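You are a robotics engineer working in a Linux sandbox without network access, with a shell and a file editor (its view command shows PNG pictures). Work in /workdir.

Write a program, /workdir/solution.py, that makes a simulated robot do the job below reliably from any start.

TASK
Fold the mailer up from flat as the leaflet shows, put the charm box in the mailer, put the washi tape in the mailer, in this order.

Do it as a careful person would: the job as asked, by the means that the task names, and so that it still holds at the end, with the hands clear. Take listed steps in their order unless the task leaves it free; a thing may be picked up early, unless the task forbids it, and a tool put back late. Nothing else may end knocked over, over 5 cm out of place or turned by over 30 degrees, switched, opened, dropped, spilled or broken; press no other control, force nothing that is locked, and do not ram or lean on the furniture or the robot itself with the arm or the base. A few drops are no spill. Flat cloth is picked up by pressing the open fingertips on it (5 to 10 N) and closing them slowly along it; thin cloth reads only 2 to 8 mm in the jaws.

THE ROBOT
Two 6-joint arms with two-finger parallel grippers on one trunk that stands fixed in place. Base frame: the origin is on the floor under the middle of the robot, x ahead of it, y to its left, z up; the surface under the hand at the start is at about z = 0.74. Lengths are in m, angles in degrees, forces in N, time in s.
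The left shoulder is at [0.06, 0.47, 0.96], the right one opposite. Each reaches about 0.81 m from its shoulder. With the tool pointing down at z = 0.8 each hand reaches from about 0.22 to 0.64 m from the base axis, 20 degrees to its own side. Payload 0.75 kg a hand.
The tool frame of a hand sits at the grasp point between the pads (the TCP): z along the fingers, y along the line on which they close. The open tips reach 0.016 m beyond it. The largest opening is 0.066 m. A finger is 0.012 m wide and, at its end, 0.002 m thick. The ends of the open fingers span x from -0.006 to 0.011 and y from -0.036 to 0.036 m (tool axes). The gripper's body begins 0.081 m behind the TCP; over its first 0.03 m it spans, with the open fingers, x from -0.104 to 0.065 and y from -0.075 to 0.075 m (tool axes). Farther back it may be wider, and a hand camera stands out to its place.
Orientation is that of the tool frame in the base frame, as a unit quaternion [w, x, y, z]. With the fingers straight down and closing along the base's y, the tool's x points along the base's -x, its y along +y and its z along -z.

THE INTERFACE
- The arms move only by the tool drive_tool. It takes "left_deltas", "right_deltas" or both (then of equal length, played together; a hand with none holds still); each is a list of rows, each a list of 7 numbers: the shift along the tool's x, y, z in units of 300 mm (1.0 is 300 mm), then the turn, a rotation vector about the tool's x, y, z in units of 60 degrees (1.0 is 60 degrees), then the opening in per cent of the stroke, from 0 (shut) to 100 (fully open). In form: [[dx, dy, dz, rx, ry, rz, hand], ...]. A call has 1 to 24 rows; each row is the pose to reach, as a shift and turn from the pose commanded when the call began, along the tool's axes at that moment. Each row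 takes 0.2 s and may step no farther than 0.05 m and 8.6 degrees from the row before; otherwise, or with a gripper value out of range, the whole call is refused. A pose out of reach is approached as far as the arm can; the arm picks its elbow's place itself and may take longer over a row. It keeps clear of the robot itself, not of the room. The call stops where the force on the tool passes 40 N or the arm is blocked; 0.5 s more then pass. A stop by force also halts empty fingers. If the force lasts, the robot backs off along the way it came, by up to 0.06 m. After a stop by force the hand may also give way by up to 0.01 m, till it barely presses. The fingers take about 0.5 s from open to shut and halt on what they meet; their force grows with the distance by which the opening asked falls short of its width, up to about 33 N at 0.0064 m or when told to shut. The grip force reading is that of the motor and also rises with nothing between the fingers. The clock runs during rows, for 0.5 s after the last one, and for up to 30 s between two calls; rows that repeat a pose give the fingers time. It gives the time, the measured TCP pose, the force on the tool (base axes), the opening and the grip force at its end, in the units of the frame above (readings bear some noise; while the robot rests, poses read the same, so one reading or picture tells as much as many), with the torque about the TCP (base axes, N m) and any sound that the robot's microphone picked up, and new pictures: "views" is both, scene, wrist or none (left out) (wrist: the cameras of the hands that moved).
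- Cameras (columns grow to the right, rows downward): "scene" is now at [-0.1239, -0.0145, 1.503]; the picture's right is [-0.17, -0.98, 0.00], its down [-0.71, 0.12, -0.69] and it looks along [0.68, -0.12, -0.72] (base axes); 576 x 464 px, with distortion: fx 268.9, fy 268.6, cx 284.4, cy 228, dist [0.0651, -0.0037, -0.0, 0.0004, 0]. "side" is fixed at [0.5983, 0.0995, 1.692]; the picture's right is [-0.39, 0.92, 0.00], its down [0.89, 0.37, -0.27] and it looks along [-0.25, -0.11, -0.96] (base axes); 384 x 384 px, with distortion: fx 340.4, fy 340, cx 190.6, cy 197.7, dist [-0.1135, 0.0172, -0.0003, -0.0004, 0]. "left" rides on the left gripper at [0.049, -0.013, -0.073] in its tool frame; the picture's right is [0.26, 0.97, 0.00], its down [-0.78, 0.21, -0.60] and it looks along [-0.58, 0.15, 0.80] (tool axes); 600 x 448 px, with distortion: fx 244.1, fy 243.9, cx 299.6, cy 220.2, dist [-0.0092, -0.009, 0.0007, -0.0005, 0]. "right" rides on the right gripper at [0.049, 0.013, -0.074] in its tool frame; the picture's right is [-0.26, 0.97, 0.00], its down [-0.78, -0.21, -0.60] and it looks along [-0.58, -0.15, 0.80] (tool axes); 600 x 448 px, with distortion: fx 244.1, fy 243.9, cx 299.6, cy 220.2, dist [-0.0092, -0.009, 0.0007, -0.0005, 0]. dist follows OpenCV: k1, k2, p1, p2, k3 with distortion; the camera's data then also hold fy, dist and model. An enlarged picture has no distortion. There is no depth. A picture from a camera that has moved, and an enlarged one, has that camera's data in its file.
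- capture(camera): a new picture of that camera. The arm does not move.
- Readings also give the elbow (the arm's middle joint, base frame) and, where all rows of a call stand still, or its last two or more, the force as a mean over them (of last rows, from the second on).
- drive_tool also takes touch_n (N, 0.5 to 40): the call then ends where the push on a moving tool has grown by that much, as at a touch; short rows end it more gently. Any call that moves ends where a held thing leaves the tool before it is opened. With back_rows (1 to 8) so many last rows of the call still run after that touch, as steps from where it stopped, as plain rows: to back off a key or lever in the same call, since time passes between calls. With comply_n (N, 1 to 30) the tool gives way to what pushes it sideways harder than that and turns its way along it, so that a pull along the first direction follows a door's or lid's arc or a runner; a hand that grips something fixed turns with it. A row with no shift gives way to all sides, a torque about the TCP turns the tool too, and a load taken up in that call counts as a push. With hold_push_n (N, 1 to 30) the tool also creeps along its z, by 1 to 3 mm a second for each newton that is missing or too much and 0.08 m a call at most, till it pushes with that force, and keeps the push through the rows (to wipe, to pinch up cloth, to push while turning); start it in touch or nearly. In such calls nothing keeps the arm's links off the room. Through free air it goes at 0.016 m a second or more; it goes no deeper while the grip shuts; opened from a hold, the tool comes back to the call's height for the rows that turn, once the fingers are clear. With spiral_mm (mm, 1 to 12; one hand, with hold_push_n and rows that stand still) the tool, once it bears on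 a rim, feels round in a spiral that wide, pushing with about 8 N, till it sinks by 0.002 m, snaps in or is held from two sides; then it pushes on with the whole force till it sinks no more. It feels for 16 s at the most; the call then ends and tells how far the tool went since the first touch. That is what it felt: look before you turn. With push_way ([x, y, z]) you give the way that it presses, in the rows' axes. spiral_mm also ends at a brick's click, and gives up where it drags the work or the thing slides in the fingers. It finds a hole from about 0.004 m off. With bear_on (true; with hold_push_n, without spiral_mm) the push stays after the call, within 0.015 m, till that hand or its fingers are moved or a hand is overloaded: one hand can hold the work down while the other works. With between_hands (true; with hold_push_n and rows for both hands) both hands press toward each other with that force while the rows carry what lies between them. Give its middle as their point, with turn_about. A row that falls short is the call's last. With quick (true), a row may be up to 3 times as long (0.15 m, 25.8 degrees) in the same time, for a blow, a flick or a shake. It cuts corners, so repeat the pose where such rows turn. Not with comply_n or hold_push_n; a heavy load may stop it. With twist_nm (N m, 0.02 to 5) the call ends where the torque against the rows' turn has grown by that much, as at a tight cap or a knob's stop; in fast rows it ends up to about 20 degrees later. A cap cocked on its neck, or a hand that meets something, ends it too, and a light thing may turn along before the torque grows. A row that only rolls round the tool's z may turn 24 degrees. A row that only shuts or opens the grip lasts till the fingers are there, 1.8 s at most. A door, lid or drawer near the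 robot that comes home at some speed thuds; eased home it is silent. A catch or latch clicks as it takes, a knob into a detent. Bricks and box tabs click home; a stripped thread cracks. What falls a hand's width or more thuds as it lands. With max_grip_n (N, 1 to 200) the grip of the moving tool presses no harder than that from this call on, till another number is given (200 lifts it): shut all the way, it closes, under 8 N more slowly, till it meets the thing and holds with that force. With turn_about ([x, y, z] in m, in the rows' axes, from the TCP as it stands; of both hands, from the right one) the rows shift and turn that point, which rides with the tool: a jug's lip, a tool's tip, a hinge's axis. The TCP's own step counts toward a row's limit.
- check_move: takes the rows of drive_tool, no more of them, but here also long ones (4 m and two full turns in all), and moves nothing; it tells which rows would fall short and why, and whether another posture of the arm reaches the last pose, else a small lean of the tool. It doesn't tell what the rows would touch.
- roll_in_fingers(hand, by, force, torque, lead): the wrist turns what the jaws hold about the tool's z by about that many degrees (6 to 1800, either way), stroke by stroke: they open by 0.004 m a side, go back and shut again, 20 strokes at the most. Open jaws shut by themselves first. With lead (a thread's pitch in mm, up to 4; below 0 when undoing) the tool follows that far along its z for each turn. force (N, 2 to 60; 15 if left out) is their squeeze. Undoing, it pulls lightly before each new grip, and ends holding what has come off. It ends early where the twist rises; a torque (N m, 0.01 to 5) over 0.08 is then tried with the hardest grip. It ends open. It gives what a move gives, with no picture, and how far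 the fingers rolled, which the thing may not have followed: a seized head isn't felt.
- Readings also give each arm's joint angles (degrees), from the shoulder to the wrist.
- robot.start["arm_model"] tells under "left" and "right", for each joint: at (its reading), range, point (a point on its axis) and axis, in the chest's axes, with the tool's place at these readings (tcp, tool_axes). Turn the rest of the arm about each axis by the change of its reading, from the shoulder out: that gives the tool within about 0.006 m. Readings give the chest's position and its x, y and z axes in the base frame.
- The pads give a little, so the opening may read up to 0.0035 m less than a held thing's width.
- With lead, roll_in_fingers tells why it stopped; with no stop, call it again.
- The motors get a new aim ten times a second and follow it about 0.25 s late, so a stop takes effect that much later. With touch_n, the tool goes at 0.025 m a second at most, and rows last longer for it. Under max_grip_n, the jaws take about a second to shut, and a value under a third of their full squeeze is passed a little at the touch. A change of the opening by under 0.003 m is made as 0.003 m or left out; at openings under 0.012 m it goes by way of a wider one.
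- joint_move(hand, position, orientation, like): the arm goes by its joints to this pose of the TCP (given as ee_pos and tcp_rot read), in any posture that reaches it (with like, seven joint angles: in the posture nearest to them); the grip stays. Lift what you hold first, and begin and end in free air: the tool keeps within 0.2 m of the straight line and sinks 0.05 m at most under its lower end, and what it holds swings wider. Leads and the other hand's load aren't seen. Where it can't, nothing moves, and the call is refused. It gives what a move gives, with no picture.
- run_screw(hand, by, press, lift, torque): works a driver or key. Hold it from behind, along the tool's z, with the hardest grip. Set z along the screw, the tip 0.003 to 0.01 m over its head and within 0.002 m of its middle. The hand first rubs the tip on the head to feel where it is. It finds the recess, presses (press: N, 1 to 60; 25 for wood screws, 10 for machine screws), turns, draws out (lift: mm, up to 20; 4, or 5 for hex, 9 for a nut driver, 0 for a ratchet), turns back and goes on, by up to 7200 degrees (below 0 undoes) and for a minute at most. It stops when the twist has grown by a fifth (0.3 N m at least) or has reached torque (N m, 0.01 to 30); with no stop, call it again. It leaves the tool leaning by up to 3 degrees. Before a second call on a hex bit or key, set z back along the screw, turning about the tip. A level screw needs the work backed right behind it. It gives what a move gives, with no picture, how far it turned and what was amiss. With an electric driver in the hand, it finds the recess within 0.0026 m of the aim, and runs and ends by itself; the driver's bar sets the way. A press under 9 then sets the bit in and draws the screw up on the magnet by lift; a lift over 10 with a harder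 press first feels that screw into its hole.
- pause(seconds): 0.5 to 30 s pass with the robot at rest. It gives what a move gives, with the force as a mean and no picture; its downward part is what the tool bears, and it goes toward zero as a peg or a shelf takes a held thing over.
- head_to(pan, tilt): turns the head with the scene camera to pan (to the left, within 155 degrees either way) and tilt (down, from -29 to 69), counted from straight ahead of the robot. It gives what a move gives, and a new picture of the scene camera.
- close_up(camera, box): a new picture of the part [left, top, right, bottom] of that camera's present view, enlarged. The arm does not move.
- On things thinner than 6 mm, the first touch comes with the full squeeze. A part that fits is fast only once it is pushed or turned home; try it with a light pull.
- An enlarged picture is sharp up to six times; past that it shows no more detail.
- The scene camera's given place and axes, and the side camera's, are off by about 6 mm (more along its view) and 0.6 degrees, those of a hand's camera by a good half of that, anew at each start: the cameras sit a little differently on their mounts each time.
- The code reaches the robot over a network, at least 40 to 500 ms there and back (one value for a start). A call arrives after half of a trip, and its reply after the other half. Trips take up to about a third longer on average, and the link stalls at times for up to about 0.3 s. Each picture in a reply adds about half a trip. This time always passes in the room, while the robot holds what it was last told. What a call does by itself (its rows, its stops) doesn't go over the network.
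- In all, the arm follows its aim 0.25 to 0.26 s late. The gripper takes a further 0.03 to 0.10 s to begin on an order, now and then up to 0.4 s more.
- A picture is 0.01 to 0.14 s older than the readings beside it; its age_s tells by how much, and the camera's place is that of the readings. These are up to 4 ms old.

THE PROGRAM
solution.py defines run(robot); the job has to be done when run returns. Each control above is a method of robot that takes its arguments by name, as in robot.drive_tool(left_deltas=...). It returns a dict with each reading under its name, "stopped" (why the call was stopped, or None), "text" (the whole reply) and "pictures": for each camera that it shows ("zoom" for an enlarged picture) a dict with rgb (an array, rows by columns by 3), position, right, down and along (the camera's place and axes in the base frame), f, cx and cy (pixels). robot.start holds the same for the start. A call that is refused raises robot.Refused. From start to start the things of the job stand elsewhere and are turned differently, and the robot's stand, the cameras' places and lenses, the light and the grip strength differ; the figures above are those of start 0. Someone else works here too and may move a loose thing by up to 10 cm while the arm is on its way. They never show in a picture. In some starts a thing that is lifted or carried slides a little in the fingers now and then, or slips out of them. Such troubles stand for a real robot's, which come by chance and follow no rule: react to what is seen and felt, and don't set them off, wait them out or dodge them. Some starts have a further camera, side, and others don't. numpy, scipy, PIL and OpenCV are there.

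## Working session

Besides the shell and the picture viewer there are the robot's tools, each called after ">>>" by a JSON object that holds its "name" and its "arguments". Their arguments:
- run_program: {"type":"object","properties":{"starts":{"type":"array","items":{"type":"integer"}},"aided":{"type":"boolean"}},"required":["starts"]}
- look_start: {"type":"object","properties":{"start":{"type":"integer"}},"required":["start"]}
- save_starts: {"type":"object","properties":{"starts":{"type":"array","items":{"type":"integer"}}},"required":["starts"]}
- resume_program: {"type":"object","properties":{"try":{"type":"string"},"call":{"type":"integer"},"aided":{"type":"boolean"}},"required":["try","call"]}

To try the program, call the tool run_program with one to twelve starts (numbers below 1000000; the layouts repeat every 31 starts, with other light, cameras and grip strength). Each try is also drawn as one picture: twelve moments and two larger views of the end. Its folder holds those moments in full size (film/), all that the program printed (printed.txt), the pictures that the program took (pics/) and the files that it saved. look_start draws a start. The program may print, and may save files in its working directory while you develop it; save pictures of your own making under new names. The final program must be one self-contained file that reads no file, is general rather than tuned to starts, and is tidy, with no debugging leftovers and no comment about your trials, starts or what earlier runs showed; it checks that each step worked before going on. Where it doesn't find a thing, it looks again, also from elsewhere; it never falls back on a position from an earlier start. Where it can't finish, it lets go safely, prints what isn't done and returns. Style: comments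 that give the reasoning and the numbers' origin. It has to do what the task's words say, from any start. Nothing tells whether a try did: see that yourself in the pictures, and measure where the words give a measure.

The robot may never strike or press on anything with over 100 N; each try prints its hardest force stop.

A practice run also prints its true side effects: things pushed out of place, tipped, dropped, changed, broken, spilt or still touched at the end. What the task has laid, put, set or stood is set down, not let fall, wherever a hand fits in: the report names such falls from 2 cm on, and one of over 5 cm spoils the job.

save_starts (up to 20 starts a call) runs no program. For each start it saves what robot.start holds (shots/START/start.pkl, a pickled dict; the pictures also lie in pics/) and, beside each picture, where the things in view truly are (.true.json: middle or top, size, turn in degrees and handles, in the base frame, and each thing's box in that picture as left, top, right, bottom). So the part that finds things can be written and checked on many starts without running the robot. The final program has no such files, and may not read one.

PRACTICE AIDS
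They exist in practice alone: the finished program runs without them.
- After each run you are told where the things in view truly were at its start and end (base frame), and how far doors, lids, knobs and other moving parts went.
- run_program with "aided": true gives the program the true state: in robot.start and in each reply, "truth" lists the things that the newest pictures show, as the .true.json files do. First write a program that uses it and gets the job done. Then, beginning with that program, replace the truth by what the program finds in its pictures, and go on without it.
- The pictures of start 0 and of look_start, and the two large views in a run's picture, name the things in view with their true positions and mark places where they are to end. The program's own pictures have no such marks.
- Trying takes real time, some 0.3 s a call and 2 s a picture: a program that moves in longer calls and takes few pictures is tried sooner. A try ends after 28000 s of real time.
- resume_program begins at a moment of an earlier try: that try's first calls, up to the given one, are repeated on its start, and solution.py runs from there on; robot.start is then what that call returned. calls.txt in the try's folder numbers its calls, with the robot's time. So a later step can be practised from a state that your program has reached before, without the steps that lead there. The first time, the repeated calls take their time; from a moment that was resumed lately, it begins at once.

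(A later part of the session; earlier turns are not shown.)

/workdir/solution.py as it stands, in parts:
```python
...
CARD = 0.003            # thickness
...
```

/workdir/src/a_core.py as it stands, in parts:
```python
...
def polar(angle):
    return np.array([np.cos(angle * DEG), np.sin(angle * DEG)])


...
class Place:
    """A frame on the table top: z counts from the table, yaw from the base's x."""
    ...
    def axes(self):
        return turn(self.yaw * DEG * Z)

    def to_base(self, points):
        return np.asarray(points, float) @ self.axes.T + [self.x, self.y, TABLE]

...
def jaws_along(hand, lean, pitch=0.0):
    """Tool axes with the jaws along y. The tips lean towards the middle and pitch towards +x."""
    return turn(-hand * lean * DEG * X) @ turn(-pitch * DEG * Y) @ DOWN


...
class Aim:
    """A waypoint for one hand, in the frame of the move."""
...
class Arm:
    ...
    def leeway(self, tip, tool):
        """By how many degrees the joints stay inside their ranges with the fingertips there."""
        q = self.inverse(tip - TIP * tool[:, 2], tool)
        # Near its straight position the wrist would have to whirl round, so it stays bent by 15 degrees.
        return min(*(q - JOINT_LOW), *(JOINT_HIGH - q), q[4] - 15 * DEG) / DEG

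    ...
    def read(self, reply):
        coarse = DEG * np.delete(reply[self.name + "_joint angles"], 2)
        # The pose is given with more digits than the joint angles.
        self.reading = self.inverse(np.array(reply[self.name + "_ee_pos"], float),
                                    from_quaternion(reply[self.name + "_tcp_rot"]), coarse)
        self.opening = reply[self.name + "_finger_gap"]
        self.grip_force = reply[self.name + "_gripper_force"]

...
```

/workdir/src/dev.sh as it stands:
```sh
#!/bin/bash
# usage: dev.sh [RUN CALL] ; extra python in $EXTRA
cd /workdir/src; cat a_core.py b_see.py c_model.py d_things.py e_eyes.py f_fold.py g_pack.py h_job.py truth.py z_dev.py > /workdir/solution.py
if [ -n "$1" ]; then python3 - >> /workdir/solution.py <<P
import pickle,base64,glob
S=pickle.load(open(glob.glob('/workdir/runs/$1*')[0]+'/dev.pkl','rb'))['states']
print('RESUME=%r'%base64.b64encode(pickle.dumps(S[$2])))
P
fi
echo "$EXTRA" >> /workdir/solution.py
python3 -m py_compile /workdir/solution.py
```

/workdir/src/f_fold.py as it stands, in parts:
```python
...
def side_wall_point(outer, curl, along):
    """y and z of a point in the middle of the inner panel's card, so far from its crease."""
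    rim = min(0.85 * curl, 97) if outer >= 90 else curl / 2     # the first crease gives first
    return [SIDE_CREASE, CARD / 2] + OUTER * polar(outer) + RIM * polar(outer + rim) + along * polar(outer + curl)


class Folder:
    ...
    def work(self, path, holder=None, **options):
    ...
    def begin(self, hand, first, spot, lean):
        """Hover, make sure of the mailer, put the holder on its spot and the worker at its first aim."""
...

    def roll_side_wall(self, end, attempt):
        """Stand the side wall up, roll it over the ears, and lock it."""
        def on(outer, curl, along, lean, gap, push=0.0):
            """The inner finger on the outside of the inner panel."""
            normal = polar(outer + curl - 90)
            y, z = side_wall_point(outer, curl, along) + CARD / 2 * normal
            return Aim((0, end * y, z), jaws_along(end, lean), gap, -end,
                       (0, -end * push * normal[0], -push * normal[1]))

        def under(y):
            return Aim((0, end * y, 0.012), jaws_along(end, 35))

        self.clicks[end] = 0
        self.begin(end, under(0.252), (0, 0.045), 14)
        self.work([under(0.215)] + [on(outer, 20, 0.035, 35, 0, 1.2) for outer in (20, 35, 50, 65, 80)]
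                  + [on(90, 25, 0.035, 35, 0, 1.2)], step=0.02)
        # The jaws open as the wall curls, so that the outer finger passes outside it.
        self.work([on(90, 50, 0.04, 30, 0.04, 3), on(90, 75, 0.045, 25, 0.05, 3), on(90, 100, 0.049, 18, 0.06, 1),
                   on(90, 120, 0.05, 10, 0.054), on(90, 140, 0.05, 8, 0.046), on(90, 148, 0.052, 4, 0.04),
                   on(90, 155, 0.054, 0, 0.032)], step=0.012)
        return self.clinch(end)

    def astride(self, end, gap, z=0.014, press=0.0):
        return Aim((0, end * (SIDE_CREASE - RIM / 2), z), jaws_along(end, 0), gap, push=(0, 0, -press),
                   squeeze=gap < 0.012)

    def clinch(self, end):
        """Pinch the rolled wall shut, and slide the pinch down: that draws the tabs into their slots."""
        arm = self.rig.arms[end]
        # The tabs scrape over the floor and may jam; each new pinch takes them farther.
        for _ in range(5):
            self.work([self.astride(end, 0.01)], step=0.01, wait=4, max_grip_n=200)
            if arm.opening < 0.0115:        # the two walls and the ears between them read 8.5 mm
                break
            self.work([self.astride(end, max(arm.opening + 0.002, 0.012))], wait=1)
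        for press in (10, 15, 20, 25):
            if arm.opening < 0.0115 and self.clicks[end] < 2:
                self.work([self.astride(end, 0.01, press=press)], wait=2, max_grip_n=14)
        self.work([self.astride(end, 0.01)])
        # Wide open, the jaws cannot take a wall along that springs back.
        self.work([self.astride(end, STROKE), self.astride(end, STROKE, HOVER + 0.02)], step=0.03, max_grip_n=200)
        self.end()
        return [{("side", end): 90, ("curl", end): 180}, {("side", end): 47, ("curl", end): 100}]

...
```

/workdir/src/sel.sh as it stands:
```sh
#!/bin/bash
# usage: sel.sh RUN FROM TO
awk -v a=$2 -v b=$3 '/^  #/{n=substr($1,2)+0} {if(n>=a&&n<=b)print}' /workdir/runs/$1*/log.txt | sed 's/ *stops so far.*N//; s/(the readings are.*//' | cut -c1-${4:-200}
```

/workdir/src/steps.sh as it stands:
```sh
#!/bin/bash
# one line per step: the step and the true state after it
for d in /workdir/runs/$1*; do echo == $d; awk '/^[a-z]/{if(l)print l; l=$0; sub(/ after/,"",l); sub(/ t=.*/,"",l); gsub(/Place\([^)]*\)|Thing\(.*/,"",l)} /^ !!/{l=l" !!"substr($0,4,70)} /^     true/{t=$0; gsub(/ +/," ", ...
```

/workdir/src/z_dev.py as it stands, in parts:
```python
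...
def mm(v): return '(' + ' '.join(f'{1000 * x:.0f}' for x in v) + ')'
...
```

```bash
cd /workdir/src; sed -n 1,60p b_see.py | grep -n "CARD\|CREASE\|OUTER\|RIM\|INNER\|WALL_H\|EAR_L"; for r in 058_start0 058_start1 058_start9; do awk '/^roll_side_wall/{p=1} /^ LOOK/{p=0} p' /workdir/runs/$r/log.txt | grep -v '^ conf' | sed 's/ *stops so far.*N//; s/(the readings are.*//' | cut -c1-190 | head -24; done
```

```text
roll_side_wall [1, 0] after #236 t=534.9
  #237 t=542 17r L(1 253 110) e(1 1 -0) g0.0/24.3 F5 R(-1 -46 111) e(-1 -1 1) g0.0/25.7 F8  88 86 | 91 92 92 91 | 14 0 16 0 rim 15/0 @464,4,-6 
  #239 t=545 11r L(1 254 12) e(1 2 -0) g0.0/24.6 F6 R(-3 -44 3) e(-3 1 -0) g0.0/25.5 F22  88 86 | 91 92 92 91 | 14 0 16 0 rim 15/0 @465,4,-6 
  #240 t=549 14r L(2 94 103) e(2 2 0) g0.0/23.5 F8  88 86 | 91 92 92 91 | 86 0 32 0 rim 26/0 @465,4,-6 
  #241 t=552 14r L(3 95 21) e(3 1 5) g29.2/1.2 F10  88 86 | 91 92 91 91 | 90 0 155 0 rim 99/0 @465,4,-6 
  #242 t=554 6r L(3 105 22) e(3 -0 8) g8.4/22.1 F7  87 86 | 90 92 90 91 | 90 0 180 0 rim 70/0 @465,4,-6 
  #243 t=556 5r L(3 105 22) e(3 -0 8) g8.4/21.8 F14  87 86 | 90 92 90 91 | 90 0 180 0 rim 70/0 @465,4,-6 
  #244 t=557 4r L(3 105 22) e(3 -0 8) g8.4/21.3 F16  87 86 | 90 92 90 91 | 90 0 180 0 rim 71/0 @465,4,-6 
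  #245 t=559 4r L(3 105 22) e(3 -0 8) g8.4/21.8 F21  87 86 | 90 92 90 91 | 90 0 180 0 rim 72/0 @465,4,-6 
  #246 t=560 4r L(3 105 21) e(3 0 7) g8.5/22.1 F24  87 86 | 90 92 90 91 | 90 0 180 0 rim 79/0 @465,4,-6 
  #247 t=562 7r L(3 105 21) e(3 -0 7) g8.5/22.4 F9  87 87 | 90 92 90 91 | 90 0 180 0 rim 80/0 @465,4,-6  heard: click, click
  #248 t=565 9r L(-1 108 119) e(-1 3 -1) g66.0/0.2 F3  88 88 | 90 92 90 91 | 90 0 179 0 rim 80/0 @465,4,-6 
  #249 t=567 8r R(-1 -44 120) e(-1 1 -0) g0.0/25.9 F2  88 88 | 90 92 90 91 | 90 0 179 0 rim 80/0 @464,3,-7 
  #250 t=571 18r L(-1 197 141) e(-1 -3 1) g66.0/0.0 F7 R(-0 -200 140) e(-0 -0 -0) g66.0/0.0 F5  nan 88 | 90 92 90 91 | 90 0 179 0 rim 80/0 @464,3,-7 
roll_side_wall [-1, 0] after #271 t=629.0
  #272 t=636 17r L(-0 46 110) e(-0 1 0) g0.0/24.9 F10 R(-1 -252 108) e(-1 -0 -2) g0.0/23.7 F2  88 88 | 90 nan 90 91 | 90 18 179 11 rim 80/10 @465,4,-6 
  #274 t=639 11r L(0 46 3) e(0 1 0) g0.0/25.6 F20 R(3 -252 12) e(3 0 0) g0.0/23.8 F4  88 88 | 90 nan 90 91 | 90 18 179 11 rim 80/10 @465,4,-6 
  #275 t=643 14r R(1 -93 104) e(1 -0 0) g0.0/23.7 F8  88 88 | 90 91 90 91 | 90 90 179 25 rim 80/19 @464,4,-6 
  #276 t=646 14r R(6 -95 21) e(6 -1 6) g30.7/2.3 F11  88 88 | 90 91 90 91 | 90 90 179 153 rim 80/100 @465,5,-6 
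  #277 t=648 6r R(6 -105 23) e(6 0 9) g8.6/15.4 F9  88 88 | 90 90 90 90 | 90 90 179 180 rim 80/71 @465,5,-6 
  #278 t=650 5r R(6 -105 23) e(6 0 9) g8.6/16.4 F14  88 88 | 90 90 90 90 | 90 90 179 180 rim 80/72 @465,5,-6 
  #279 t=651 4r R(7 -105 22) e(7 0 8) g8.6/16.0 F17  88 88 | 90 90 90 90 | 90 90 179 180 rim 80/78 @465,5,-6 
  #280 t=652 4r R(7 -105 21) e(7 0 7) g8.7/16.4 F20  89 88 | 90 90 90 90 | 90 90 179 180 rim 80/80 @465,5,-6  heard: click, click
  #281 t=654 5r R(6 -105 22) e(6 0 8) g8.7/16.1 F6  89 89 | 90 90 90 90 | 90 90 179 180 rim 80/80 @465,5,-6 
roll_side_wall [1, 0] after #239 t=571.5
  #240 t=579 17r L(1 252 111) e(1 0 1) g0.0/26.0 F5 R(1 -47 111) e(1 -2 1) g0.0/26.1 F9  87 86 | 90 92 92 92 | 18 0 14 1 rim 13/1 @470,8,-6 
  #242 t=582 11r L(1 253 12) e(1 1 0) g0.0/26.0 F6 R(-1 -44 3) e(-1 1 0) g0.0/25.3 F20  87 86 | 90 92 92 92 | 18 0 14 1 rim 13/1 @470,8,-5 
  #243 t=586 14r L(0 93 102) e(0 1 -1) g0.0/25.8 F8  87 86 | 90 92 92 92 | 90 0 27 1 rim 21/1 @470,8,-5 
  #244 t=590 14r L(3 95 21) e(3 2 6) g30.3/2.0 F10  87 86 | 91 92 91 92 | 90 0 153 1 rim 99/1 @470,8,-5 
  #245 t=592 6r L(4 105 22) e(4 0 8) g8.2/30.5 F4  87 86 | 90 92 90 92 | 90 0 180 1 rim 71/1 @470,8,-6 
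  #246 t=594 5r L(4 105 22) e(4 0 8) g8.5/14.2 F9  87 86 | 90 92 90 92 | 90 0 180 1 rim 71/1 @470,8,-6 
  #247 t=596 4r L(4 105 22) e(4 0 8) g8.5/14.5 F16  87 86 | 90 92 90 92 | 90 0 180 1 rim 75/1 @470,8,-6 
  #248 t=597 4r L(4 105 19) e(4 0 5) g8.8/15.3 F18  87 87 | 90 92 90 92 | 90 0 180 1 rim 80/1 @470,8,-6  heard: click, click
  #249 t=599 5r L(3 105 19) e(3 0 5) g8.8/14.5 F3  87 87 | 90 92 90 92 | 90 0 180 1 rim 80/1 @470,8,-6 
  #250 t=602 9r L(1 108 119) e(1 3 -1) g65.6/0.1 F3  88 88 | 90 92 90 92 | 90 0 179 1 rim 80/1 @470,8,-6 
  #251 t=605 8r R(0 -46 118) e(0 -1 -2) g0.0/25.8 F3  88 88 | 90 92 90 92 | 90 0 179 1 rim 80/1 @470,8,-6 
  #252 t=609 19r L(-0 198 141) e(-0 -2 1) g65.6/0.0 F7 R(-1 -199 141) e(-1 1 1) g66.0/0.1 F6  nan 88 | 90 92 90 92 | 90 0 179 1 rim 80/1 @470,8,-6 
roll_side_wall [-1, 0] after #263 t=641.4
  #264 t=649 17r L(-0 46 110) e(-0 1 -0) g0.0/22.5 F9 R(-3 -253 108) e(-3 -1 -2) g0.0/25.8 F2  88 88 | 90 nan 90 91 | 90 20 179 9 rim 80/8 @471,9,-5 
  #266 t=652 11r L(-1 44 3) e(-1 -1 -0) g0.0/22.6 F17 R(3 -252 12) e(3 -0 -0) g0.0/25.6 F5  88 88 | 90 nan 90 91 | 90 20 179 9 rim 80/8 @471,9,-5 
  #267 t=656 14r R(2 -94 103) e(2 -2 0) g0.0/25.8 F8  88 88 | 90 92 90 91 | 90 90 179 23 rim 80/17 @471,9,-5 
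  #268 t=660 14r R(4 -93 20) e(4 0 5) g30.3/1.8 F11  88 88 | 90 91 90 91 | 90 90 179 154 rim 80/99 @471,10,-5 
  #269 t=662 6r R(5 -103 22) e(5 2 8) g8.5/17.2 F6  88 88 | 90 90 90 90 | 90 90 179 180 rim 80/72 @472,10,-5 
  #270 t=664 5r R(5 -103 22) e(5 2 8) g8.5/16.5 F14  88 88 | 90 90 90 90 | 90 90 179 180 rim 80/73 @471,10,-5 
  #271 t=665 4r R(5 -103 21) e(5 2 7) g8.5/16.8 F14  88 88 | 90 90 90 90 | 90 90 179 180 rim 80/74 @471,10,-5 
  #272 t=667 4r R(5 -103 20) e(5 2 6) g8.5/16.7 F20  88 88 | 90 90 90 90 | 90 90 179 180 rim 80/81 @471,10,-5  heard: click, click
  #273 t=669 5r R(5 -104 20) e(5 1 6) g8.5/17.4 F2  89 89 | 90 90 90 90 | 90 90 179 180 rim 80/81 @471,10,-5 
  #274 t=672 9r R(3 -107 119) e(3 -2 -1) g65.6/0.0 F3  89 89 | 90 90 90 90 | 90 90 179 179 rim 80/81 @471,10,-5 
roll_side_wall [1, 0] after #229 t=537.6
  #230 t=545 17r L(-0 252 110) e(-0 0 -0) g0.0/22.9 F7 R(1 -46 111) e(1 -1 1) g0.0/22.9 F8  87 88 | 95 92 91 92 | 14 0 16 0 rim 15/0 @459,11,-7 
  #232 t=548 11r L(3 253 13) e(3 1 1) g0.0/23.6 F4 R(-2 -45 4) e(-2 -0 1) g0.0/23.2 F21  87 88 | 95 92 91 92 | 14 0 16 0 rim 15/0 @460,11,-7 
  #233 t=552 14r L(2 94 103) e(2 1 0) g0.0/23.1 F7  87 88 | 95 92 91 92 | 87 0 32 0 rim 26/0 @460,11,-7 
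  #234 t=555 14r L(3 96 20) e(3 2 5) g29.2/0.8 F8  87 88 | 92 92 91 92 | 90 0 156 0 rim 99/0 @460,11,-7 
  #235 t=557 6r L(3 105 22) e(3 0 8) g8.6/16.3 F8  87 87 | 90 92 90 92 | 90 0 180 0 rim 71/0 @460,10,-7 
  #236 t=559 5r L(3 105 22) e(3 0 8) g8.4/15.7 F9  87 87 | 90 92 90 92 | 90 0 180 0 rim 71/0 @460,10,-7 
  #237 t=560 4r L(3 105 21) e(3 0 7) g8.6/16.5 F17  87 87 | 90 92 90 92 | 90 0 180 0 rim 75/0 @460,10,-7 
  #238 t=562 4r L(3 106 21) e(3 1 7) g8.6/16.3 F19  87 87 | 90 92 90 92 | 90 0 180 0 rim 80/0 @460,10,-7  heard: click, click
  #239 t=564 5r L(3 105 21) e(3 0 7) g8.6/16.3 F3  87 87 | 90 92 90 92 | 90 0 180 0 rim 80/0 @460,10,-7 
  #240 t=566 9r L(0 107 118) e(0 2 -2) g65.6/0.2 F2  88 88 | 90 92 90 92 | 90 0 179 0 rim 80/0 @460,10,-7 
  #241 t=569 8r R(-0 -45 120) e(-0 0 -0) g0.0/23.9 F3  88 88 | 90 92 90 92 | 90 0 179 0 rim 80/0 @459,10,-7 
  #242 t=573 19r L(0 197 142) e(0 -3 2) g65.6/0.1 F8 R(-0 -199 139) e(-0 1 -1) g66.0/0.1 F7  nan 88 | 90 92 90 92 | 90 0 179 0 rim 80/0 @459,10,-7 
roll_side_wall [-1, 0] after #272 t=656.8
  #273 t=664 17r L(-1 46 110) e(-1 1 0) g0.0/23.4 F9 R(-2 -252 108) e(-2 -0 -2) g0.0/23.7 F1  88 88 | 90 92 90 nan | 90 19 179 9 rim 80/8 @460,11,-7 
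  #275 t=667 11r L(-0 45 3) e(-0 -0 0) g0.0/23.3 F19 R(1 -252 13) e(1 0 1) g0.0/23.6 F4  88 88 | 90 92 90 nan | 90 18 179 9 rim 80/8 @460,11,-7 
  #276 t=671 14r R(1 -93 104) e(1 -1 1) g0.0/23.7 F7  88 88 | 90 92 90 91 | 90 90 179 23 rim 80/17 @460,11,-7 
  #277 t=674 14r R(7 -93 24) e(7 1 8) g32.2/2.2 F10  88 88 | 90 92 90 91 | 90 90 179 151 rim 80/100 @460,12,-7 
  #278 t=677 6r R(8 -101 24) e(8 4 10) g14.8/24.3 F9  88 88 | 90 90 90 90 | 90 89 179 171 rim 80/75 @461,12,-7 
  #279 t=678 2r R(8 -101 24) e(8 4 10) g17.2/2.0 F1  88 88 | 90 90 90 90 | 90 89 179 169 rim 80/78 @461,12,-7 
  #280 t=680 5r R(8 -104 24) e(8 1 10) g8.4/22.6 F6  88 88 | 90 90 90 90 | 90 90 179 180 rim 80/70 @461,12,-6 
  #281 t=682 5r R(8 -104 24) e(8 1 10) g8.6/15.3 F10  88 88 | 90 90 90 90 | 90 90 179 180 rim 80/71 @461,12,-7 
  #282 t=684 4r R(8 -104 23) e(8 1 9) g8.6/16.1 F17  88 88 | 90 90 90 90 | 90 90 179 180 rim 80/74 @461,12,-7 
  #283 t=685 4r R(8 -104 23) e(8 1 9) g8.6/15.1 F18  88 88 | 90 90 90 90 | 90 90 179 180 rim 80/81 @461,12,-7  heard: click, click
```

```bash
cd /workdir/src; cat b_see.py; cat d_things.py; ls /workdir/runs/058_start5/film | head -30
```

```text
# ---------------------------------------------------------------- pictures

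class View:
    """A picture without distortion, and where its camera truly was."""

    def __init__(self, picture, error, arm=None):
        self.lens = np.array([[picture["f"], 0, picture["cx"]],
                              [0, picture.get("fy", picture["f"]), picture["cy"]], [0, 0, 1.0]])
        rgb = np.ascontiguousarray(picture["rgb"], np.uint8)
        if picture.get("dist") is not None:
            rgb = cv2.undistort(rgb, self.lens, np.array(picture["dist"], float))
        self.rgb = cv2.GaussianBlur(rgb.astype(np.float32), (0, 0), 0.7)
        self.size = np.array(rgb.shape[1::-1])
        red, green, blue = self.rgb.transpose(2, 0, 1)
        self.brightness = (red + green + blue) / 3
        # In any light this is about 0.4 on the card, 0 on the robot and -0.15 on the table.
        self.teal = (green + blue - 2 * red) / (3 * self.brightness + 20)
        self.arm, self.reading = arm, arm and arm.reading
        tcp, tool = arm.forward(arm.reading) if arm else (np.zeros(3), np.eye(3))
        self.given_origin = tool.T @ (np.array(picture["position"], float) - tcp)
        self.given_axes = tool.T @ np.column_stack([picture["right"], picture["down"], picture["along"]])
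        self.locate(error)

    def locate(self, error):
        """Place the camera, given the shift and turn by which it sits off on its mount."""
        self.tcp, self.tool = self.arm.forward(self.reading + self.arm.offset) if self.arm else (0, np.eye(3))
        self.origin = self.tcp + self.tool @ (self.given_origin + error[:3])
        self.axes = self.tool @ turn(error[3:]) @ self.given_axes

    def project(self, points):
        seen = (np.asarray(points) - self.origin) @ self.axes @ self.lens.T
        return seen[..., :2] / np.maximum(seen[..., 2:], 1e-3)

    def on_level(self, pixels, height):
        """The points that these pixels show at that height over the table, and their depths."""
        rays = np.c_[pixels, np.ones(len(pixels))] @ np.linalg.inv(self.lens).T @ self.axes.T
        depth = (TABLE + height - self.origin[2]) / np.minimum(rays[:, 2], -0.02)
        return self.origin + rays * depth[:, None], depth

    def robot_mask(self):
        """The robot: a fifth as bright as the table, colourless, and broader than a card's edge."""
        dark = (self.brightness < 0.45 * np.percentile(self.brightness, 85)) & (self.teal < 0.15)
        return without_slivers(dark, 5)

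    def tint(self):
        """How much bluer and how much greener than the bare table each pixel is (log ratios to red)."""
        logs = np.log(cv2.GaussianBlur(self.rgb, (0, 0), 1) + 4)
        tint = logs[..., [2, 1]] - logs[..., :1]
        rows, columns = np.nonzero((self.teal < 0.05) & ~grow(self.robot_mask(), 3))
        x, y, _ = self.on_level(np.c_[columns, rows], 0)[0].T
        on_table = (np.abs(x - 0.48) < 0.2) & (np.abs(y) < 0.55)
        if on_table.sum() > 1000:
            rows, columns = rows[on_table], columns[on_table]
        return (tint - np.median(tint[rows, columns], axis=0)).transpose(2, 0, 1)

    def card_border(self, place, count):
        """Points, finer than a pixel, where the flat blank ends other than behind the robot."""
        _, labels = cv2.connectedComponents((self.teal > 0.25).astype(np.uint8))
        rows, columns = np.nonzero(labels)
        at = np.abs(place.from_base(self.on_level(np.c_[columns, rows], CARD)[0]))
        # Patches that lie mostly beside the blank are the leaflet's drawings.
        on_blank = np.bincount(labels[rows, columns], np.where((at[:, 0] < 0.135) & (at[:, 1] < 0.25), 1, -2), 1) > 0
        usable = grow(on_blank[labels], 3) & ~grow(self.robot_mask(), 4)
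        level = self.teal - 0.08        # a pixel that is half card and half table
        points = []
        for dx, dy in ((1, 0), (0, 1)):
            here, there = level[:-1, :-1], level[dy:level.shape[0] - 1 + dy, dx:level.shape[1] - 1 + dx]
            row, column = np.nonzero((here * there < 0) & usable[:-1, :-1])
            part = here[row, column] / (here[row, column] - there[row, column])
            points.append(np.c_[column + dx * part, row + dy * part])
        points = np.vstack(points)
        return points[np.linspace(0, len(points) - 1, min(count, len(points))).astype(int)]


def grow(mask, pixels):
    return cv2.dilate(mask.astype(np.uint8), np.ones((2 * pixels + 1,) * 2)) > 0


def without_slivers(mask, pixels):
    return cv2.morphologyEx(mask.astype(np.uint8), cv2.MORPH_OPEN, np.ones((pixels, pixels))) > 0


def fine_pixels(pixels):
    """Pixel positions in sixteenths, as OpenCV draws them with shift=4."""
    return np.round(16 * np.clip(pixels, -1e5, 1e5)).astype(np.int32)


# ---------------------------------------------------------------- the blank

# Measured in enlarged pictures. The mailer's frame sits in the middle of its floor, with x
# towards the back wall and y towards the left end.
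CARD = 0.003            # thickness
WALL_CREASE = 0.0665    # x of the creases of the long walls
WALL_HEIGHT = 0.0625
EAR_CREASE = 0.1048     # y of the creases of the ears
EAR_LENGTH = 0.0627
SIDE_CREASE = 0.1083    # y of the creases of the side walls
OUTER, RIM, INNER = 0.063, 0.0067, 0.0612   # the three panels of a side wall, from the floor out
# A quarter of the flat blank's outline, and one of the floor's slots.
QUARTER = np.array([(0.129, 0), (0.129, 0.1058), (0.127, 0.1075), (0.1248, 0.1422), (0.1113, 0.1675), (0.073, 0.1675),
                    (0.0697, 0.1645), (0.0694, 0.107), (0.0682, 0.107), (0.068, 0.1727), (0.064, 0.1727),
                    (0.061, 0.2392), (0, 0.2392)])
SLOT = np.array([(0.021, 0.1002), (0.021, 0.1043), (0.049, 0.1043), (0.049, 0.1002), (0.021, 0.1002)])
OUTLINE = cKDTree(np.vstack([np.linspace(a, b, 2 + int(length(b - a) / 0.0003))
                             for line in (QUARTER, SLOT) for a, b in zip(line, line[1:])]))
# The corner of an open finger that the hand's camera sees against the background (tool axes).
FINGER_CORNER = np.array([0.007, 0.0328, TIP])


def outline_misfit(view, border, place, scale=1.0):
    """How many pixels each border point lies off the outline of the flat blank."""
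    points, depth = view.on_level(border, CARD)
    return OUTLINE.query(scale * np.abs(place.from_base(points)[:, :2]))[0] / depth * view.lens[0, 0]


def teal_patch(view):
    """Middle and turn of the biggest teal patch, taken to lie flat; None where there is none."""
    count, labels, stats, _ = cv2.connectedComponentsWithStats((view.teal > 0.15).astype(np.uint8))
    if count < 2:
        return None
    rows, columns = np.nonzero(labels == 1 + np.argmax(stats[1:, cv2.CC_STAT_AREA]))
    points, depth = view.on_level(np.c_[columns, rows], CARD)
    area = depth ** 3       # of a pixel on the table, up to a factor
    spread = np.cov(points[:, :2].T, aweights=area)
    return Place(*np.average(points[:, :2], axis=0, weights=area),
                 np.arctan2(-2 * spread[0, 1], spread[1, 1] - spread[0, 0]) / 2 / DEG)


def find_blank(view):
    """Place of the flat blank, or None where the teal patch has not its outline."""
    guess = teal_patch(view)
    if guess is None:
        return None
    border = view.card_border(guess, 600)

    def misfit(x):      # the scale is free, as a camera not yet calibrated may be off along its view
        return outline_misfit(view, border, Place(*x[:3]), x[3])

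    x = [guess.x, guess.y, guess.yaw, 1]
    for pixels in (6, 2):
        x = least_squares(misfit, x, loss="cauchy", f_scale=pixels, x_scale=[0.01, 0.01, 3, 0.02]).x
    return Place(*x[:3]) if np.mean(misfit(x) < 3) > 0.35 and abs(x[3] - 1) < 0.08 else None


def finger_corners(views):
    """The pixels of the two finger corners: only the fingers are dark in every picture of a hand."""
    view = views[0]
    brightest = np.max([v.brightness for v in views], axis=0)
    rows, columns = np.nonzero(brightest < 0.5 * np.percentile(brightest, 75))
    dark = np.c_[columns, rows]
    corners = []
    for finger in (-1, 1):
        corner = FINGER_CORNER * [1, finger, 1]
        tip, root = view.project(view.tcp + np.array([corner, corner + [0, 0.017 * finger, -0.026]]) @ view.tool.T)
        near = dark[np.linalg.norm(dark - tip, axis=1) < 40]
        corners.append(near[np.argmax(near @ (tip - root))] if len(near) else tip)
    return np.array(corners, float)


def calibrate(hand_views, scene_view, place):
    """Fit joint offsets, camera mounts and the blank's place to pictures of the flat blank.

    Sets the arms' values. Returns the scene camera's error, the place, and for each picture
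    the share of its border that lies on the outline.
    """
    arms = [views[0].arm for views in hand_views]
    corners = [finger_corners(views) for views in hand_views]
    every = [view for views in hand_views for view in views] + [scene_view]
    borders = [view.card_border(place, 150 if view.arm else 600) for view in every]
    # The spread of the errors as the robot's data give it: joints, hand camera, scene camera.
    spread = np.r_[np.tile(np.repeat([2.5 * DEG, 0.003, 0.35 * DEG], [6, 3, 3]), 2), np.repeat([0.006, 0.6 * DEG], 3),
                   0.05, 0.05, 10]

    def misfits(x):
        x = x * spread
        for arm, values in zip(arms, x[:24].reshape(2, 2, 6)):
            arm.offset, arm.mount = values
        for view in every:
            view.locate(view.arm.mount if view.arm else x[24:30])
        at = Place(place.x + x[30], place.y + x[31], place.yaw + x[32])
        return [outline_misfit(view, border, at) for view, border in zip(every, borders)], x[24:30], at

    def residuals(x, scale):
        # Points far off the outline (the leaflet's drawings) count little. A picture's points
        # share that posture's error of about 1.5 pixels, so together they count as a few.
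        terms = [scale * np.sqrt(np.log1p((misfit / scale) ** 2)) * 0.2 for misfit in misfits(x)[0]]
        for (view, *_), seen in zip(hand_views, corners):
            due = view.project(view.tcp + FINGER_CORNER * [[1, -1, 1], [1, 1, 1]] @ view.tool.T)
            terms.append((due - seen).ravel() / 1.5)
        return np.concatenate(terms + [x])

    x = np.zeros(len(spread))
    for scale in (30, 10, 3):
        x = least_squares(residuals, x, args=(scale,), diff_step=None, ftol=1e-4, max_nfev=25).x
    misfit, scene_error, place = misfits(x)
    return scene_error, place, [np.mean(m < 4) if len(m) else 0.0 for m in misfit]



# ---------------------------------------------------------------- the things to pack

@dataclass(frozen=True)
class Kind:
    """Size and colour of a thing, measured in enlarged pictures."""
    name: str
    width: float
    thickness: float
    is_round: bool
    coloured: float     # how much of its thickness, from the top, differs from the table in tint
    tint: tuple         # how much bluer and greener than the table that part is


CHARM_BOX = Kind("charm box", 0.05, 0.026, False, 0.012, (0.14, 0.04))      # the lid is cream
WASHI_TAPE = Kind("washi tape", 0.044, 0.02, True, 0.02, (-0.7, -0.03))     # yellow


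@dataclass
class Thing:
    """A thing that lies flat or, after a fall, stands on its edge with its faces towards its y."""
    kind: Kind
    place: Place
    on_edge: bool = False
    radius = 0.03

    @property
    def height(self):
        return self.kind.width if self.on_edge else self.kind.thickness

    @property
    def grip_width(self):
        return self.kind.thickness if self.on_edge else self.kind.width

    def changed(self, name, by):
        return replace(self, place=self.place.changed(name, by))

    def drawn(self, view, whole=False):
        """Which pixels show its coloured part, or the whole of it."""
        kind = self.kind
        rim = polar(np.arange(0, 360, 15)).T if kind.is_round else np.array([(1, 1), (1, -1), (-1, -1), (-1, 1)])
        depth = kind.thickness if whole or self.on_edge else kind.coloured
        points = np.array([(*corner, kind.thickness / 2 - down) for corner in rim * kind.width / 2 for down in (0, depth)])
        points = self.place.to_base((points[:, [0, 2, 1]] if self.on_edge else points) + Z * self.height / 2)
        mask = np.zeros(view.size[::-1], np.uint8)
        return cv2.fillConvexPoly(mask, cv2.convexHull(fine_pixels(view.project(points))), 1, shift=4)


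def bare_or_card(view, bluer, greener):
    """The bare table's tint varies by about 0.03, in shade by twice that."""
    return ((np.abs(bluer) < 0.1) & (np.abs(greener) < 0.08)) | grow(view.teal > 0.2, 3)


def find_thing(view, kind, near=None):
    """The patch of the thing's colour that is most like its outline; None where there is none."""
    bluer, greener = view.tint()
    robot = grow(without_slivers(view.robot_mask() & (bluer > -0.25), 5), 3)    # the tape's dark inside is yellow
    strength = np.where(robot | (view.teal > 0.08) | (np.abs(greener - kind.tint[1]) > 0.15), 0, bluer / kind.tint[0])
    ground = bare_or_card(view, bluer, greener) & ~robot
    best, found = 0.75, None
    # Shade shifts the tints a little, so patches are cut out at several levels.
    for level in (0.45, 0.25, 0.7):
        coloured = without_slivers(cv2.morphologyEx((strength > level).astype(np.uint8), cv2.MORPH_CLOSE, np.ones((3, 3))), 3)
        for contour in cv2.findContours(coloured.astype(np.uint8), cv2.RETR_EXTERNAL, cv2.CHAIN_APPROX_NONE)[0]:
            x, y, _ = view.on_level(contour[:, 0].mean(0, keepdims=True), kind.thickness * 0.6)[0][0]
            if len(contour) < 40 or not (0.15 < x < 0.78 and abs(y) < 0.7) or near and near.distance(Place(x, y), 0) > 0.13:
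                continue
            outline = cv2.convexHull(contour) if kind.is_round else contour     # a ring may be broken
            patch = (cv2.drawContours(np.zeros(coloured.shape, np.uint8), [outline], 0, 1, cv2.FILLED) > 0) & ~robot
            if not 0.5 < patch.sum() / max(Thing(kind, Place(x, y)).drawn(view).sum(), 1) < 2:
                continue
            # It must stand out from what is round it, and that must be table or mailer.
            band = grow(patch, 8) & ~grow(patch, 4)
            if ground[band].mean() < 0.4 or np.median(strength[patch]) - np.median(strength[band & ground]) < 0.5:
                continue
            # The robot may hide a part of it, and so may a wall of the mailer.
            evidence = np.select([patch, robot, view.teal > 0.08], [1, 0, -0.25], -1).astype(np.float32).ravel()

            def score(thing):
                return evidence @ thing.drawn(view).ravel()

            for on_edge in (False, True):
                thing = max((Thing(kind, Place(x, y, yaw), on_edge) for yaw in range(-90, 90, 15)), key=score)
                thing = climb(score, thing, sizes=(4, 1.5, 0.5))
                likeness = score(thing) / patch.sum() - 0.06 * on_edge      # lying flat is far likelier
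                if likeness > best:
                    best, found = likeness, thing
    return found


class Room:
    """Where the table is bare, but for the mailer and the movable things, in a scene picture."""
    CELL = 0.004

    def __init__(self, view, movable):
        bare = bare_or_card(view, *view.tint())
        for thing in movable:
            bare |= grow(thing.drawn(view, whole=True), 4)
        self.x, self.y = np.meshgrid(np.arange(0.2, 0.72, self.CELL), np.arange(-0.62, 0.62, self.CELL), indexing="ij")
        pixels = view.project(np.dstack([self.x, self.y, np.full_like(self.x, TABLE)])).astype(np.float32)
        # Slivers are marks on the table. What is out of view counts as taken.
        taken = cv2.remap(without_slivers(~bare, 4).astype(np.uint8), pixels, None, cv2.INTER_NEAREST, borderValue=1)
        self.clearance = self.CELL * cv2.distanceTransform(1 - taken, cv2.DIST_L2, 5)

    def around(self, points):
        """How far these points are from the nearest obstacle or edge."""
        cells = np.round((np.asarray(points)[..., :2] - [self.x[0, 0], self.y[0, 0]]) / self.CELL).astype(int)
        cells = np.clip(cells, 0, np.array(self.x.shape) - 1)
        return self.clearance[cells[..., 0], cells[..., 1]]
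00_0s.png
01_37s.png
02_60s.png
03_96s.png
04_148s.png
05_226s.png
06_284s.png
07_407s.png
08_566s.png
09_748s.png
10_833s.png
11_936s.png
```

```bash
cd /workdir/src; cp f_fold.py /tmp/f_fold_058.py; python3 - <<'P'
s=open('f_fold.py').read()
a=s.index('    def roll_side_wall'); b=s.index('    def astride')
s=s[:a]+'''    def roll_side_wall(self, end, attempt):
        """Stand the side wall up, roll it over the ears, and lock it."""
        rest, curled = self.eyes.mailer.folds["side", end], max(20, self.eyes.mailer.folds["curl", end])

        def on(outer, curl, along, lean, gap, push=0.0):
            """The inner finger on the outside of the inner panel."""
            normal = polar(outer + curl - 90)
            y, z = side_wall_point(outer, curl, along) + CARD / 2 * normal
            return Aim((0, end * y, z), jaws_along(end, lean), gap, -end,
                       (0, -end * push * normal[0], -push * normal[1]))

        def rising(top):
            return [on(outer, curled, 0.035, 35, 0, 1.2) for outer in (20, 35, 50, 65, 80, 90) if rest - 8 < outer <= top]

        # The jaws open as the wall curls, so that the outer finger passes about 1 cm outside it.
        if curled < 60:
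            under = [Aim((0, end * y, 0.012), jaws_along(end, 35)) for y in (0.252, 0.215)]
            path = under + rising(90) + [on(90, max(50, curled), 0.038, 30, 0.054, 3), on(90, 75, 0.042, 25, 0.064, 3)]
        else:
            # A wall that was rolled before would only curl under this push; the outer finger stands it up.
            path = [on(rest - 12, curled - 10, 0.035, 35, 0), *rising(50), on(55, max(90, curled), 0.038, 45, 0.064),
                    on(65, 105, 0.042, 40, 0.054), on(78, 105, 0.042, 28, 0.052)]
        self.clicks[end] = 0
        self.begin(end, path[0], (0, 0.045), 14)
        self.work(path[1:] + [on(90, 105, 0.046, 18, 0.062, 1), on(90, 120, 0.05, 10, 0.056), on(90, 140, 0.05, 8, 0.046),
                              on(90, 148, 0.052, 4, 0.04), on(90, 155, 0.054, 0, 0.032)], step=0.014)
        return self.clinch(end)

'''+s[b:]
a=s.index('        # The tabs scrape over'); b=s.index('        # Wide open, the jaws')
s=s[:a]+'''        # The tabs scrape over the floor and may jam; each new pinch takes them farther.
        for _ in range(4):
            self.work([self.astride(end, 0.01)], step=0.01, wait=4, max_grip_n=200)
            for press in (10, 15, 20, 25):
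                # The two walls and the ears between them read 8.5 mm.
                if 0.006 < arm.opening < 0.0115 and self.clicks[end] < 2:
                    self.work([self.astride(end, 0.01, press=press)], wait=2, max_grip_n=14)
            self.work([self.astride(end, 0.01)])
            if self.clicks[end] >= 2 or arm.opening < 0.006:
                break
            self.work([self.astride(end, max(arm.opening + 0.004, 0.014))], wait=2)
'''+s[b:]
open('f_fold.py','w').write(s)
P
EXTRA="STOP_AFTER=lambda n,a: n=='pack'" ./dev.sh 058_start5 280; python3 - <<'P'
exec(open('/workdir/src/a_core.py').read())
class A(Arm):
    def __init__(s,hand): s.hand=hand; s.shoulder=np.array([0.06,0.47*hand,0.96])
for h in (1,-1):
  for pl in (Place(0.457,0,-6),Place(0.44,0.02,-12),Place(0.48,-0.02,4)):
    print(h,[round(A(h).leeway(pl.to_base((0,h*0.12,0.05)),pl.axes@jaws_along(h,l))) for l in (0,20,35,45,55)])
P
```

```text
1 [23, 29, 29, 28, 25]
1 [26, 30, 29, 27, 24]
1 [19, 28, 25, 25, 27]
-1 [26, 28, 20, 22, 29]
-1 [28, 23, 12, 14, 23]
-1 [22, 28, 29, 27, 24]
```

>>> {"name": "resume_program", "arguments": {"try": "058_start5", "call": 280, "aided": true}}

```text
start 5: the program ran to its end; ended at 1007 s after 113 calls; force stops 1, the hardest at 40 N; side effects: none; picture: runs/059_start5/film.png
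truly, at the start (base frame, m): mailer middle [0.423, 0.023, 0.741], turned -113.0 degrees; charm box middle [0.454, 0.321, 0.753], turned -153.0 degrees; mailer inside top [0.427, 0.022, 0.743], turned -113.0 degrees; washi tape middle [0.354, -0.337, 0.75], turned -90.0 degrees; mailer left front ear middle [0.388, 0.186, 0.741], turned to 0.0 degrees (shut 90.0, open 0.0); mailer left wall top middle [0.492, 0.184, 0.741], turned to 0.0 degrees (shut 90.0, open 0.0); mailer left outer wall middle [0.479, 0.152, 0.741], turned to 0.0 degrees (shut 90.0, open 0.0); mailer left inner wall middle [0.506, 0.216, 0.741], turned to 0.0 degrees (shut 90.0, open 0.0); mailer front wall middle [0.333, 0.062, 0.741], turned to 0.0 degrees (shut 90.0, open 0.0); mailer right inner wall middle [0.34, -0.169, 0.741], turned to 0.0 degrees (shut 90.0, open 0.0); mailer right wall top middle [0.354, -0.137, 0.741], turned to 0.0 degrees (shut 90.0, open 0.0); mailer right outer wall middle [0.368, -0.105, 0.741], turned to 0.0 degrees (shut 90.0, open 0.0); mailer right front ear middle [0.281, -0.062, 0.741], turned to 0.0 degrees (shut 90.0, open 0.0); mailer left back ear middle [0.565, 0.109, 0.741], turned to 0.0 degrees (shut 90.0, open 0.0); mailer right back ear middle [0.459, -0.139, 0.741], turned to 0.0 degrees (shut 90.0, open 0.0); mailer back wall middle [0.513, -0.015, 0.741], turned to 0.0 degrees (shut 90.0, open 0.0)
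truly, at the end (base frame, m): mailer middle [0.45, 0.012, 0.741], turned -97.0 degrees; charm box middle [0.425, 0.394, 0.753], turned -153.0 degrees; mailer inside top [0.454, 0.011, 0.743], turned -97.0 degrees; washi tape middle [0.354, -0.337, 0.75], turned -90.0 degrees; mailer right inner wall middle [0.429, -0.154, 0.792], turned to 28.2 degrees (shut 90.0, open 0.0); mailer left wall top middle [0.464, 0.116, 0.805], turned to 80.3 degrees (shut 90.0, open 0.0); mailer right wall top middle [0.429, -0.158, 0.758], turned to 58.0 degrees (shut 90.0, open 0.0); mailer left front ear middle [0.426, 0.121, 0.773], turned to 89.6 degrees (shut 90.0, open 0.0); mailer left outer wall middle [0.464, 0.119, 0.773], turned to 89.6 degrees (shut 90.0, open 0.0); mailer right front ear middle [0.399, -0.091, 0.773], turned to 83.4 degrees (shut 90.0, open 0.0); mailer left inner wall middle [0.463, 0.112, 0.775], turned to 98.9 degrees (shut 90.0, open 0.0); mailer right back ear middle [0.474, -0.096, 0.773], turned to 92.2 degrees (shut 90.0, open 0.0); mailer right outer wall middle [0.433, -0.126, 0.748], turned to 12.3 degrees (shut 90.0, open 0.0); mailer left back ear middle [0.501, 0.111, 0.773], turned to 89.6 degrees (shut 90.0, open 0.0); sequin pot middle [0.58, -0.33, 0.759], turned -90.0 degrees; mailer front wall middle [0.383, 0.02, 0.773], turned to 87.7 degrees (shut 90.0, open 0.0)
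truly, parts that move: mailer left front ear turns from 90 (shut) to 0 (open) degrees: 0 at the start, -77.6 to 172 on the way, 89.6 at the end; mailer left wall top turns from 90 (shut) to 0 (open) degrees: 0 at the start, 0 to 98.8 on the way, 80.3 at the end; mailer left outer wall turns from 90 (shut) to 0 (open) degrees: 0 at the start, -0.1 to 90.3 on the way, 89.6 at the end; mailer left inner wall turns from 90 (shut) to 0 (open) degrees: 0 at the start, -0.1 to 110 on the way, 98.9 at the end; mailer front wall turns from 90 (shut) to 0 (open) degrees: 0 at the start, 0 to 161.2 on the way, 87.7 at the end; mailer right inner wall turns from 90 (shut) to 0 (open) degrees: 0 at the start, 0 to 57.8 on the way, 28.2 at the end; mailer right wall top turns from 90 (shut) to 0 (open) degrees: 0 at the start, 0 to 114.7 on the way, 58 at the end; mailer right outer wall turns from 90 (shut) to 0 (open) degrees: 0 at the start, -0.1 to 90.8 on the way, 12.3 at the end
Stopped: 7 attempts to roll side wall have failed. Not done: fold the mailer, put the charm box in, put the washi tape in.
```

```bash
cd /workdir/src; ./sel.sh 059_start5 300 340 200 | grep -v '^ conf\|^ find'; ./steps.sh 059
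```

```text
  #301 t=752 1r L(-88 245 273) e(1 -1 3) g65.9/0.1 F3 R(-22 -249 273) e(-2 0 3) g65.5/0.0 F3  nan 88 | 90 89 90 89 | 90 50 179 90 rim 80/58 @451,-3,-7 
  #304 t=757 18r L(-4 200 135) e(-4 0 -5) g65.9/0.2 F2 R(0 -199 137) e(0 1 -3) g65.5/0.0 F3  nan 88 | 90 89 90 89 | 90 50 179 90 rim 80/58 @451,-3,-7 
 LOOK #305 (454.0 -6.0 -7.9) wrong 0.002 cpu 1.1 err(2.8 -2.7 -0.7)
     est    90   87 |  84   86   96   79 |  93   48  184   93
     true  nan   88 |  90   89   90   89 |  90   50  179   90
roll_side_wall [-1, 0] after #305 t=757.2
  #306 t=763 17r L(1 48 110) e(1 3 -0) g0.0/24.8 F10 R(-1 -144 109) e(-1 1 -1) g0.0/26.3 F6  88 88 | 90 89 90 89 | 90 50 179 90 rim 80/58 @451,-3,-7 
  #308 t=767 11r L(-1 45 3) e(-1 0 0) g0.0/24.8 F21 R(-0 -145 76) e(-0 -0 -1) g0.0/26.0 F2  88 88 | 90 89 90 89 | 90 50 179 90 rim 80/58 @451,-3,-7 
  #309 t=772 20r R(6 -93 21) e(6 1 5) g32.0/0.2 F8  88 88 | 90 126 90 126 | 90 20 179 168 rim 80/114 @452,-3,-7 
  #310 t=774 6r R(0 -102 14) e(0 3 -0) g0.0/25.8 F9  88 88 | 90 117 90 117 | 90 17 179 168 rim 80/115 @452,-3,-7 
  #311 t=774 1r R(0 -102 14) e(0 2 -0) g0.0/25.4 F8  88 88 | 90 116 90 116 | 90 16 179 168 rim 80/115 @452,-3,-7 
  #312 t=777 9r R(-0 -106 118) e(-0 -1 -2) g65.9/0.1 F3  88 88 | 90 92 90 92 | 90 14 179 99 rim 80/66 @449,-8,-7 
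  #313 t=780 8r L(-3 42 119) e(-3 -3 -1) g0.0/25.1 F3  88 88 | 90 92 90 92 | 90 14 179 99 rim 80/66 @449,-8,-7 
  #314 t=784 18r L(-0 200 140) e(-0 -0 0) g65.5/0.1 F6 R(-0 -199 142) e(-0 1 2) g65.9/0.2 F6  88 88 | 90 92 90 92 | 90 14 179 99 rim 80/66 @449,-8,-7 
 LOOK #315 (451.4 -11.4 -7.9) wrong 0.001 cpu 5.7 err(2.4 -3.2 -1.0)
     est    90   87 |  83   90   96   88 |  93   13  184  102
     true   88   88 |  90   92   90   92 |  90   14  179   99
roll_side_wall [-1, 1] after #315 t=784.1
  #316 t=795 17r L(2 46 111) e(2 1 1) g0.0/25.6 F9 R(-2 -176 107) e(-2 -1 -3) g0.0/25.6 F2  88 88 | 90 92 90 92 | 90 14 179 99 rim 80/66 @449,-8,-7 
  #318 t=798 11r L(-0 46 3) e(-0 1 0) g0.0/25.6 F21 R(2 -176 42) e(2 0 0) g0.0/25.6 F3  88 88 | 90 92 90 92 | 90 14 179 99 rim 80/66 @449,-8,-7 
  #319 t=804 24r R(6 -93 24) e(6 0 8) g40.3/0.1 F7  88 88 | 90 102 90 102 | 90 12 179 167 rim 80/112 @449,-8,-7 
  #320 t=805 1r R(5 -94 19) e(5 -1 4) g32.4/0.0 F8  88 88 | 90 102 90 102 | 90 12 179 170 rim 80/114 @449,-8,-7 
  #321 t=807 6r R(5 -102 20) e(5 3 6) g1.8/33.0 F9  87 87 | 90 95 90 94 | 90 14 179 99 rim 80/66 @449,-8,-7 
  #322 t=808 1r R(5 -102 20) e(5 3 6) g1.8/33.2 F9  87 87 | 90 94 90 94 | 90 14 179 99 rim 80/66 @449,-8,-7 
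  #323 t=811 9r R(5 -106 120) e(5 -1 0) g65.9/0.0 F2  88 88 | 90 92 90 83 | 90 14 179 85 rim 80/56 @449,-8,-7 
  #324 t=813 8r L(0 45 118) e(0 0 -2) g0.0/25.4 F2  88 88 | 90 92 90 83 | 90 14 179 85 rim 80/56 @449,-8,-7 
  #325 t=818 18r L(-0 199 141) e(-0 -1 1) g65.9/0.0 F6 R(-2 -199 143) e(-2 1 3) g65.9/0.1 F6  nan 88 | 90 92 90 83 | 90 14 179 85 rim 80/56 @449,-8,-7 
 LOOK #326 (450.4 -13.4 -7.7) wrong 0.000 cpu 4.2 err(1.7 -5.6 -0.6)
     est    89   87 |  83   93   96   83 |  90   16  184   83
     true  nan   88 |  90   92   90   83 |  90   14  179   85
drag [Place(x=0.457, y=0, yaw=-6), 0] after #326 t=817.5
  #327 t=824 6r L(-3 70 101) e(-3 0 1) g0.0/25.8 F7 R(0 -150 99) e(0 -0 -1) g0.0/23.8 F6  88 88 | 90 92 90 83 | 90 14 179 85 rim 80/56 @449,-8,-7 
  #329 t=826 3r L(-1 69 19) e(-1 -1 -1) g0.0/26.0 F2 R(0 -149 22) e(0 1 2) g0.0/23.6 F3  88 88 | 90 92 90 83 | 90 0 179 71 rim 80/45 @448,-7,-10 
  #330 t=828 2r L(-1 67 7) e(-1 -3 1) g0.0/26.0 F3 R(-2 -151 5) e(-2 -1 -0) g0.0/23.9 F3  88 88 | 90 92 90 83 | 90 -0 179 58 rim 80/38 @448,-3,-10 
  #331 t=829 2r L(-2 67 4) e(-2 -3 -2) g0.0/26.0 F10 R(-2 -150 5) e(-2 -0 -1) g0.0/23.7 F8  88 88 | 90 92 90 83 | 90 -0 179 58 rim 80/38 @448,-3,-10 
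  #332 t=830 3r L(-2 84 4) e(-6 -7 -1) g0.0/25.0 F9 R(11 -133 5) e(-3 -3 -1) g0.0/23.5 F13  88 88 | 90 92 90 83 | 90 -0 179 59 rim 80/39 @454,14,-7 
  #333 t=832 5r L(2 82 97) e(-1 -2 -3) g0.0/26.0 F3 R(9 -136 100) e(-0 0 0) g0.0/24.0 F4  88 88 | 90 92 90 83 | 90 12 179 77 rim 80/52 @453,10,-8 
  #334 t=834 7r L(1 202 139) e(1 2 -1) g65.9/0.0 F7 R(-1 -199 140) e(-1 1 0) g65.9/0.1 F6  nan 88 | 90 92 90 83 | 90 12 179 77 rim 80/52 @453,10,-7 
 LOOK #335 (454.6 4.6 -8.0) wrong 0.004 cpu 1.1 err(1.6 -5.8 -0.6)
     est    89   87 |  83   92   96   82 |  91   12  184   80
     true  nan   88 |  90   92   90   83 |  90   12  179   77
roll_side_wall [-1, 2] after #335 t=834.3
  #336 t=840 17r L(0 46 112) e(0 1 2) g0.0/25.3 F9 R(-1 -191 107) e(-1 -0 -3) g0.0/26.1 F1  88 88 | 90 92 90 83 | 90 12 179 77 rim 80/52 @453,10,-8 
  #338 t=844 11r L(-1 45 3) e(-1 -0 0) g0.0/25.0 F21 R(-1 -192 35) e(-1 -2 -2) g0.0/25.4 F3  88 88 | 90 92 90 83 | 90 12 179 77 rim 80/52 @453,10,-8 
  #339 t=849 24r R(5 -93 24) e(5 1 8) g40.0/0.1 F7  88 88 | 90 100 90 100 | 90 10 179 167 rim 80/112 @453,10,-7 
  #340 t=851 1r R(4 -94 20) e(4 -0 4) g31.7/0.1 F6  88 88 | 90 102 90 102 | 90 11 179 169 rim 80/114 @453,10,-7 
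== /workdir/runs/059_start5
make_room [] #281 -> nan 88 | 90 89 90 89 | 90 50 179 90
make_room [] #289 -> nan 88 | 90 89 90 89 | 90 50 179 90
make_room [] #297 -> nan 88 | 90 89 90 89 | 90 50 179 90
roll_side_wall [-1, 0] #305 -> 88 88 | 90 92 90 92 | 90 14 179 99
roll_side_wall [-1, 1] #315 -> nan 88 | 90 92 90 83 | 90 14 179 85
drag [, 0] #326 -> nan 88 | 90 92 90 83 | 90 12 179 77
roll_side_wall [-1, 2] #335 -> 88 88 | 90 92 90 92 | 90 12 179 85
roll_side_wall [-1, 3] #346 -> 88 88 | 90 92 90 84 | 90 12 179 88
roll_side_wall [-1, 4] #357 -> 88 88 | 90 92 90 82 | 90 12 179 86
roll_side_wall [-1, 5] #368 -> 88 88 | 90 92 90 92 | 90 12 179 86
roll_side_wall [-1, 6] #379 -> 88 88 | 90 92 90 83 | 90 12 179 86
withdraw [] #390
```

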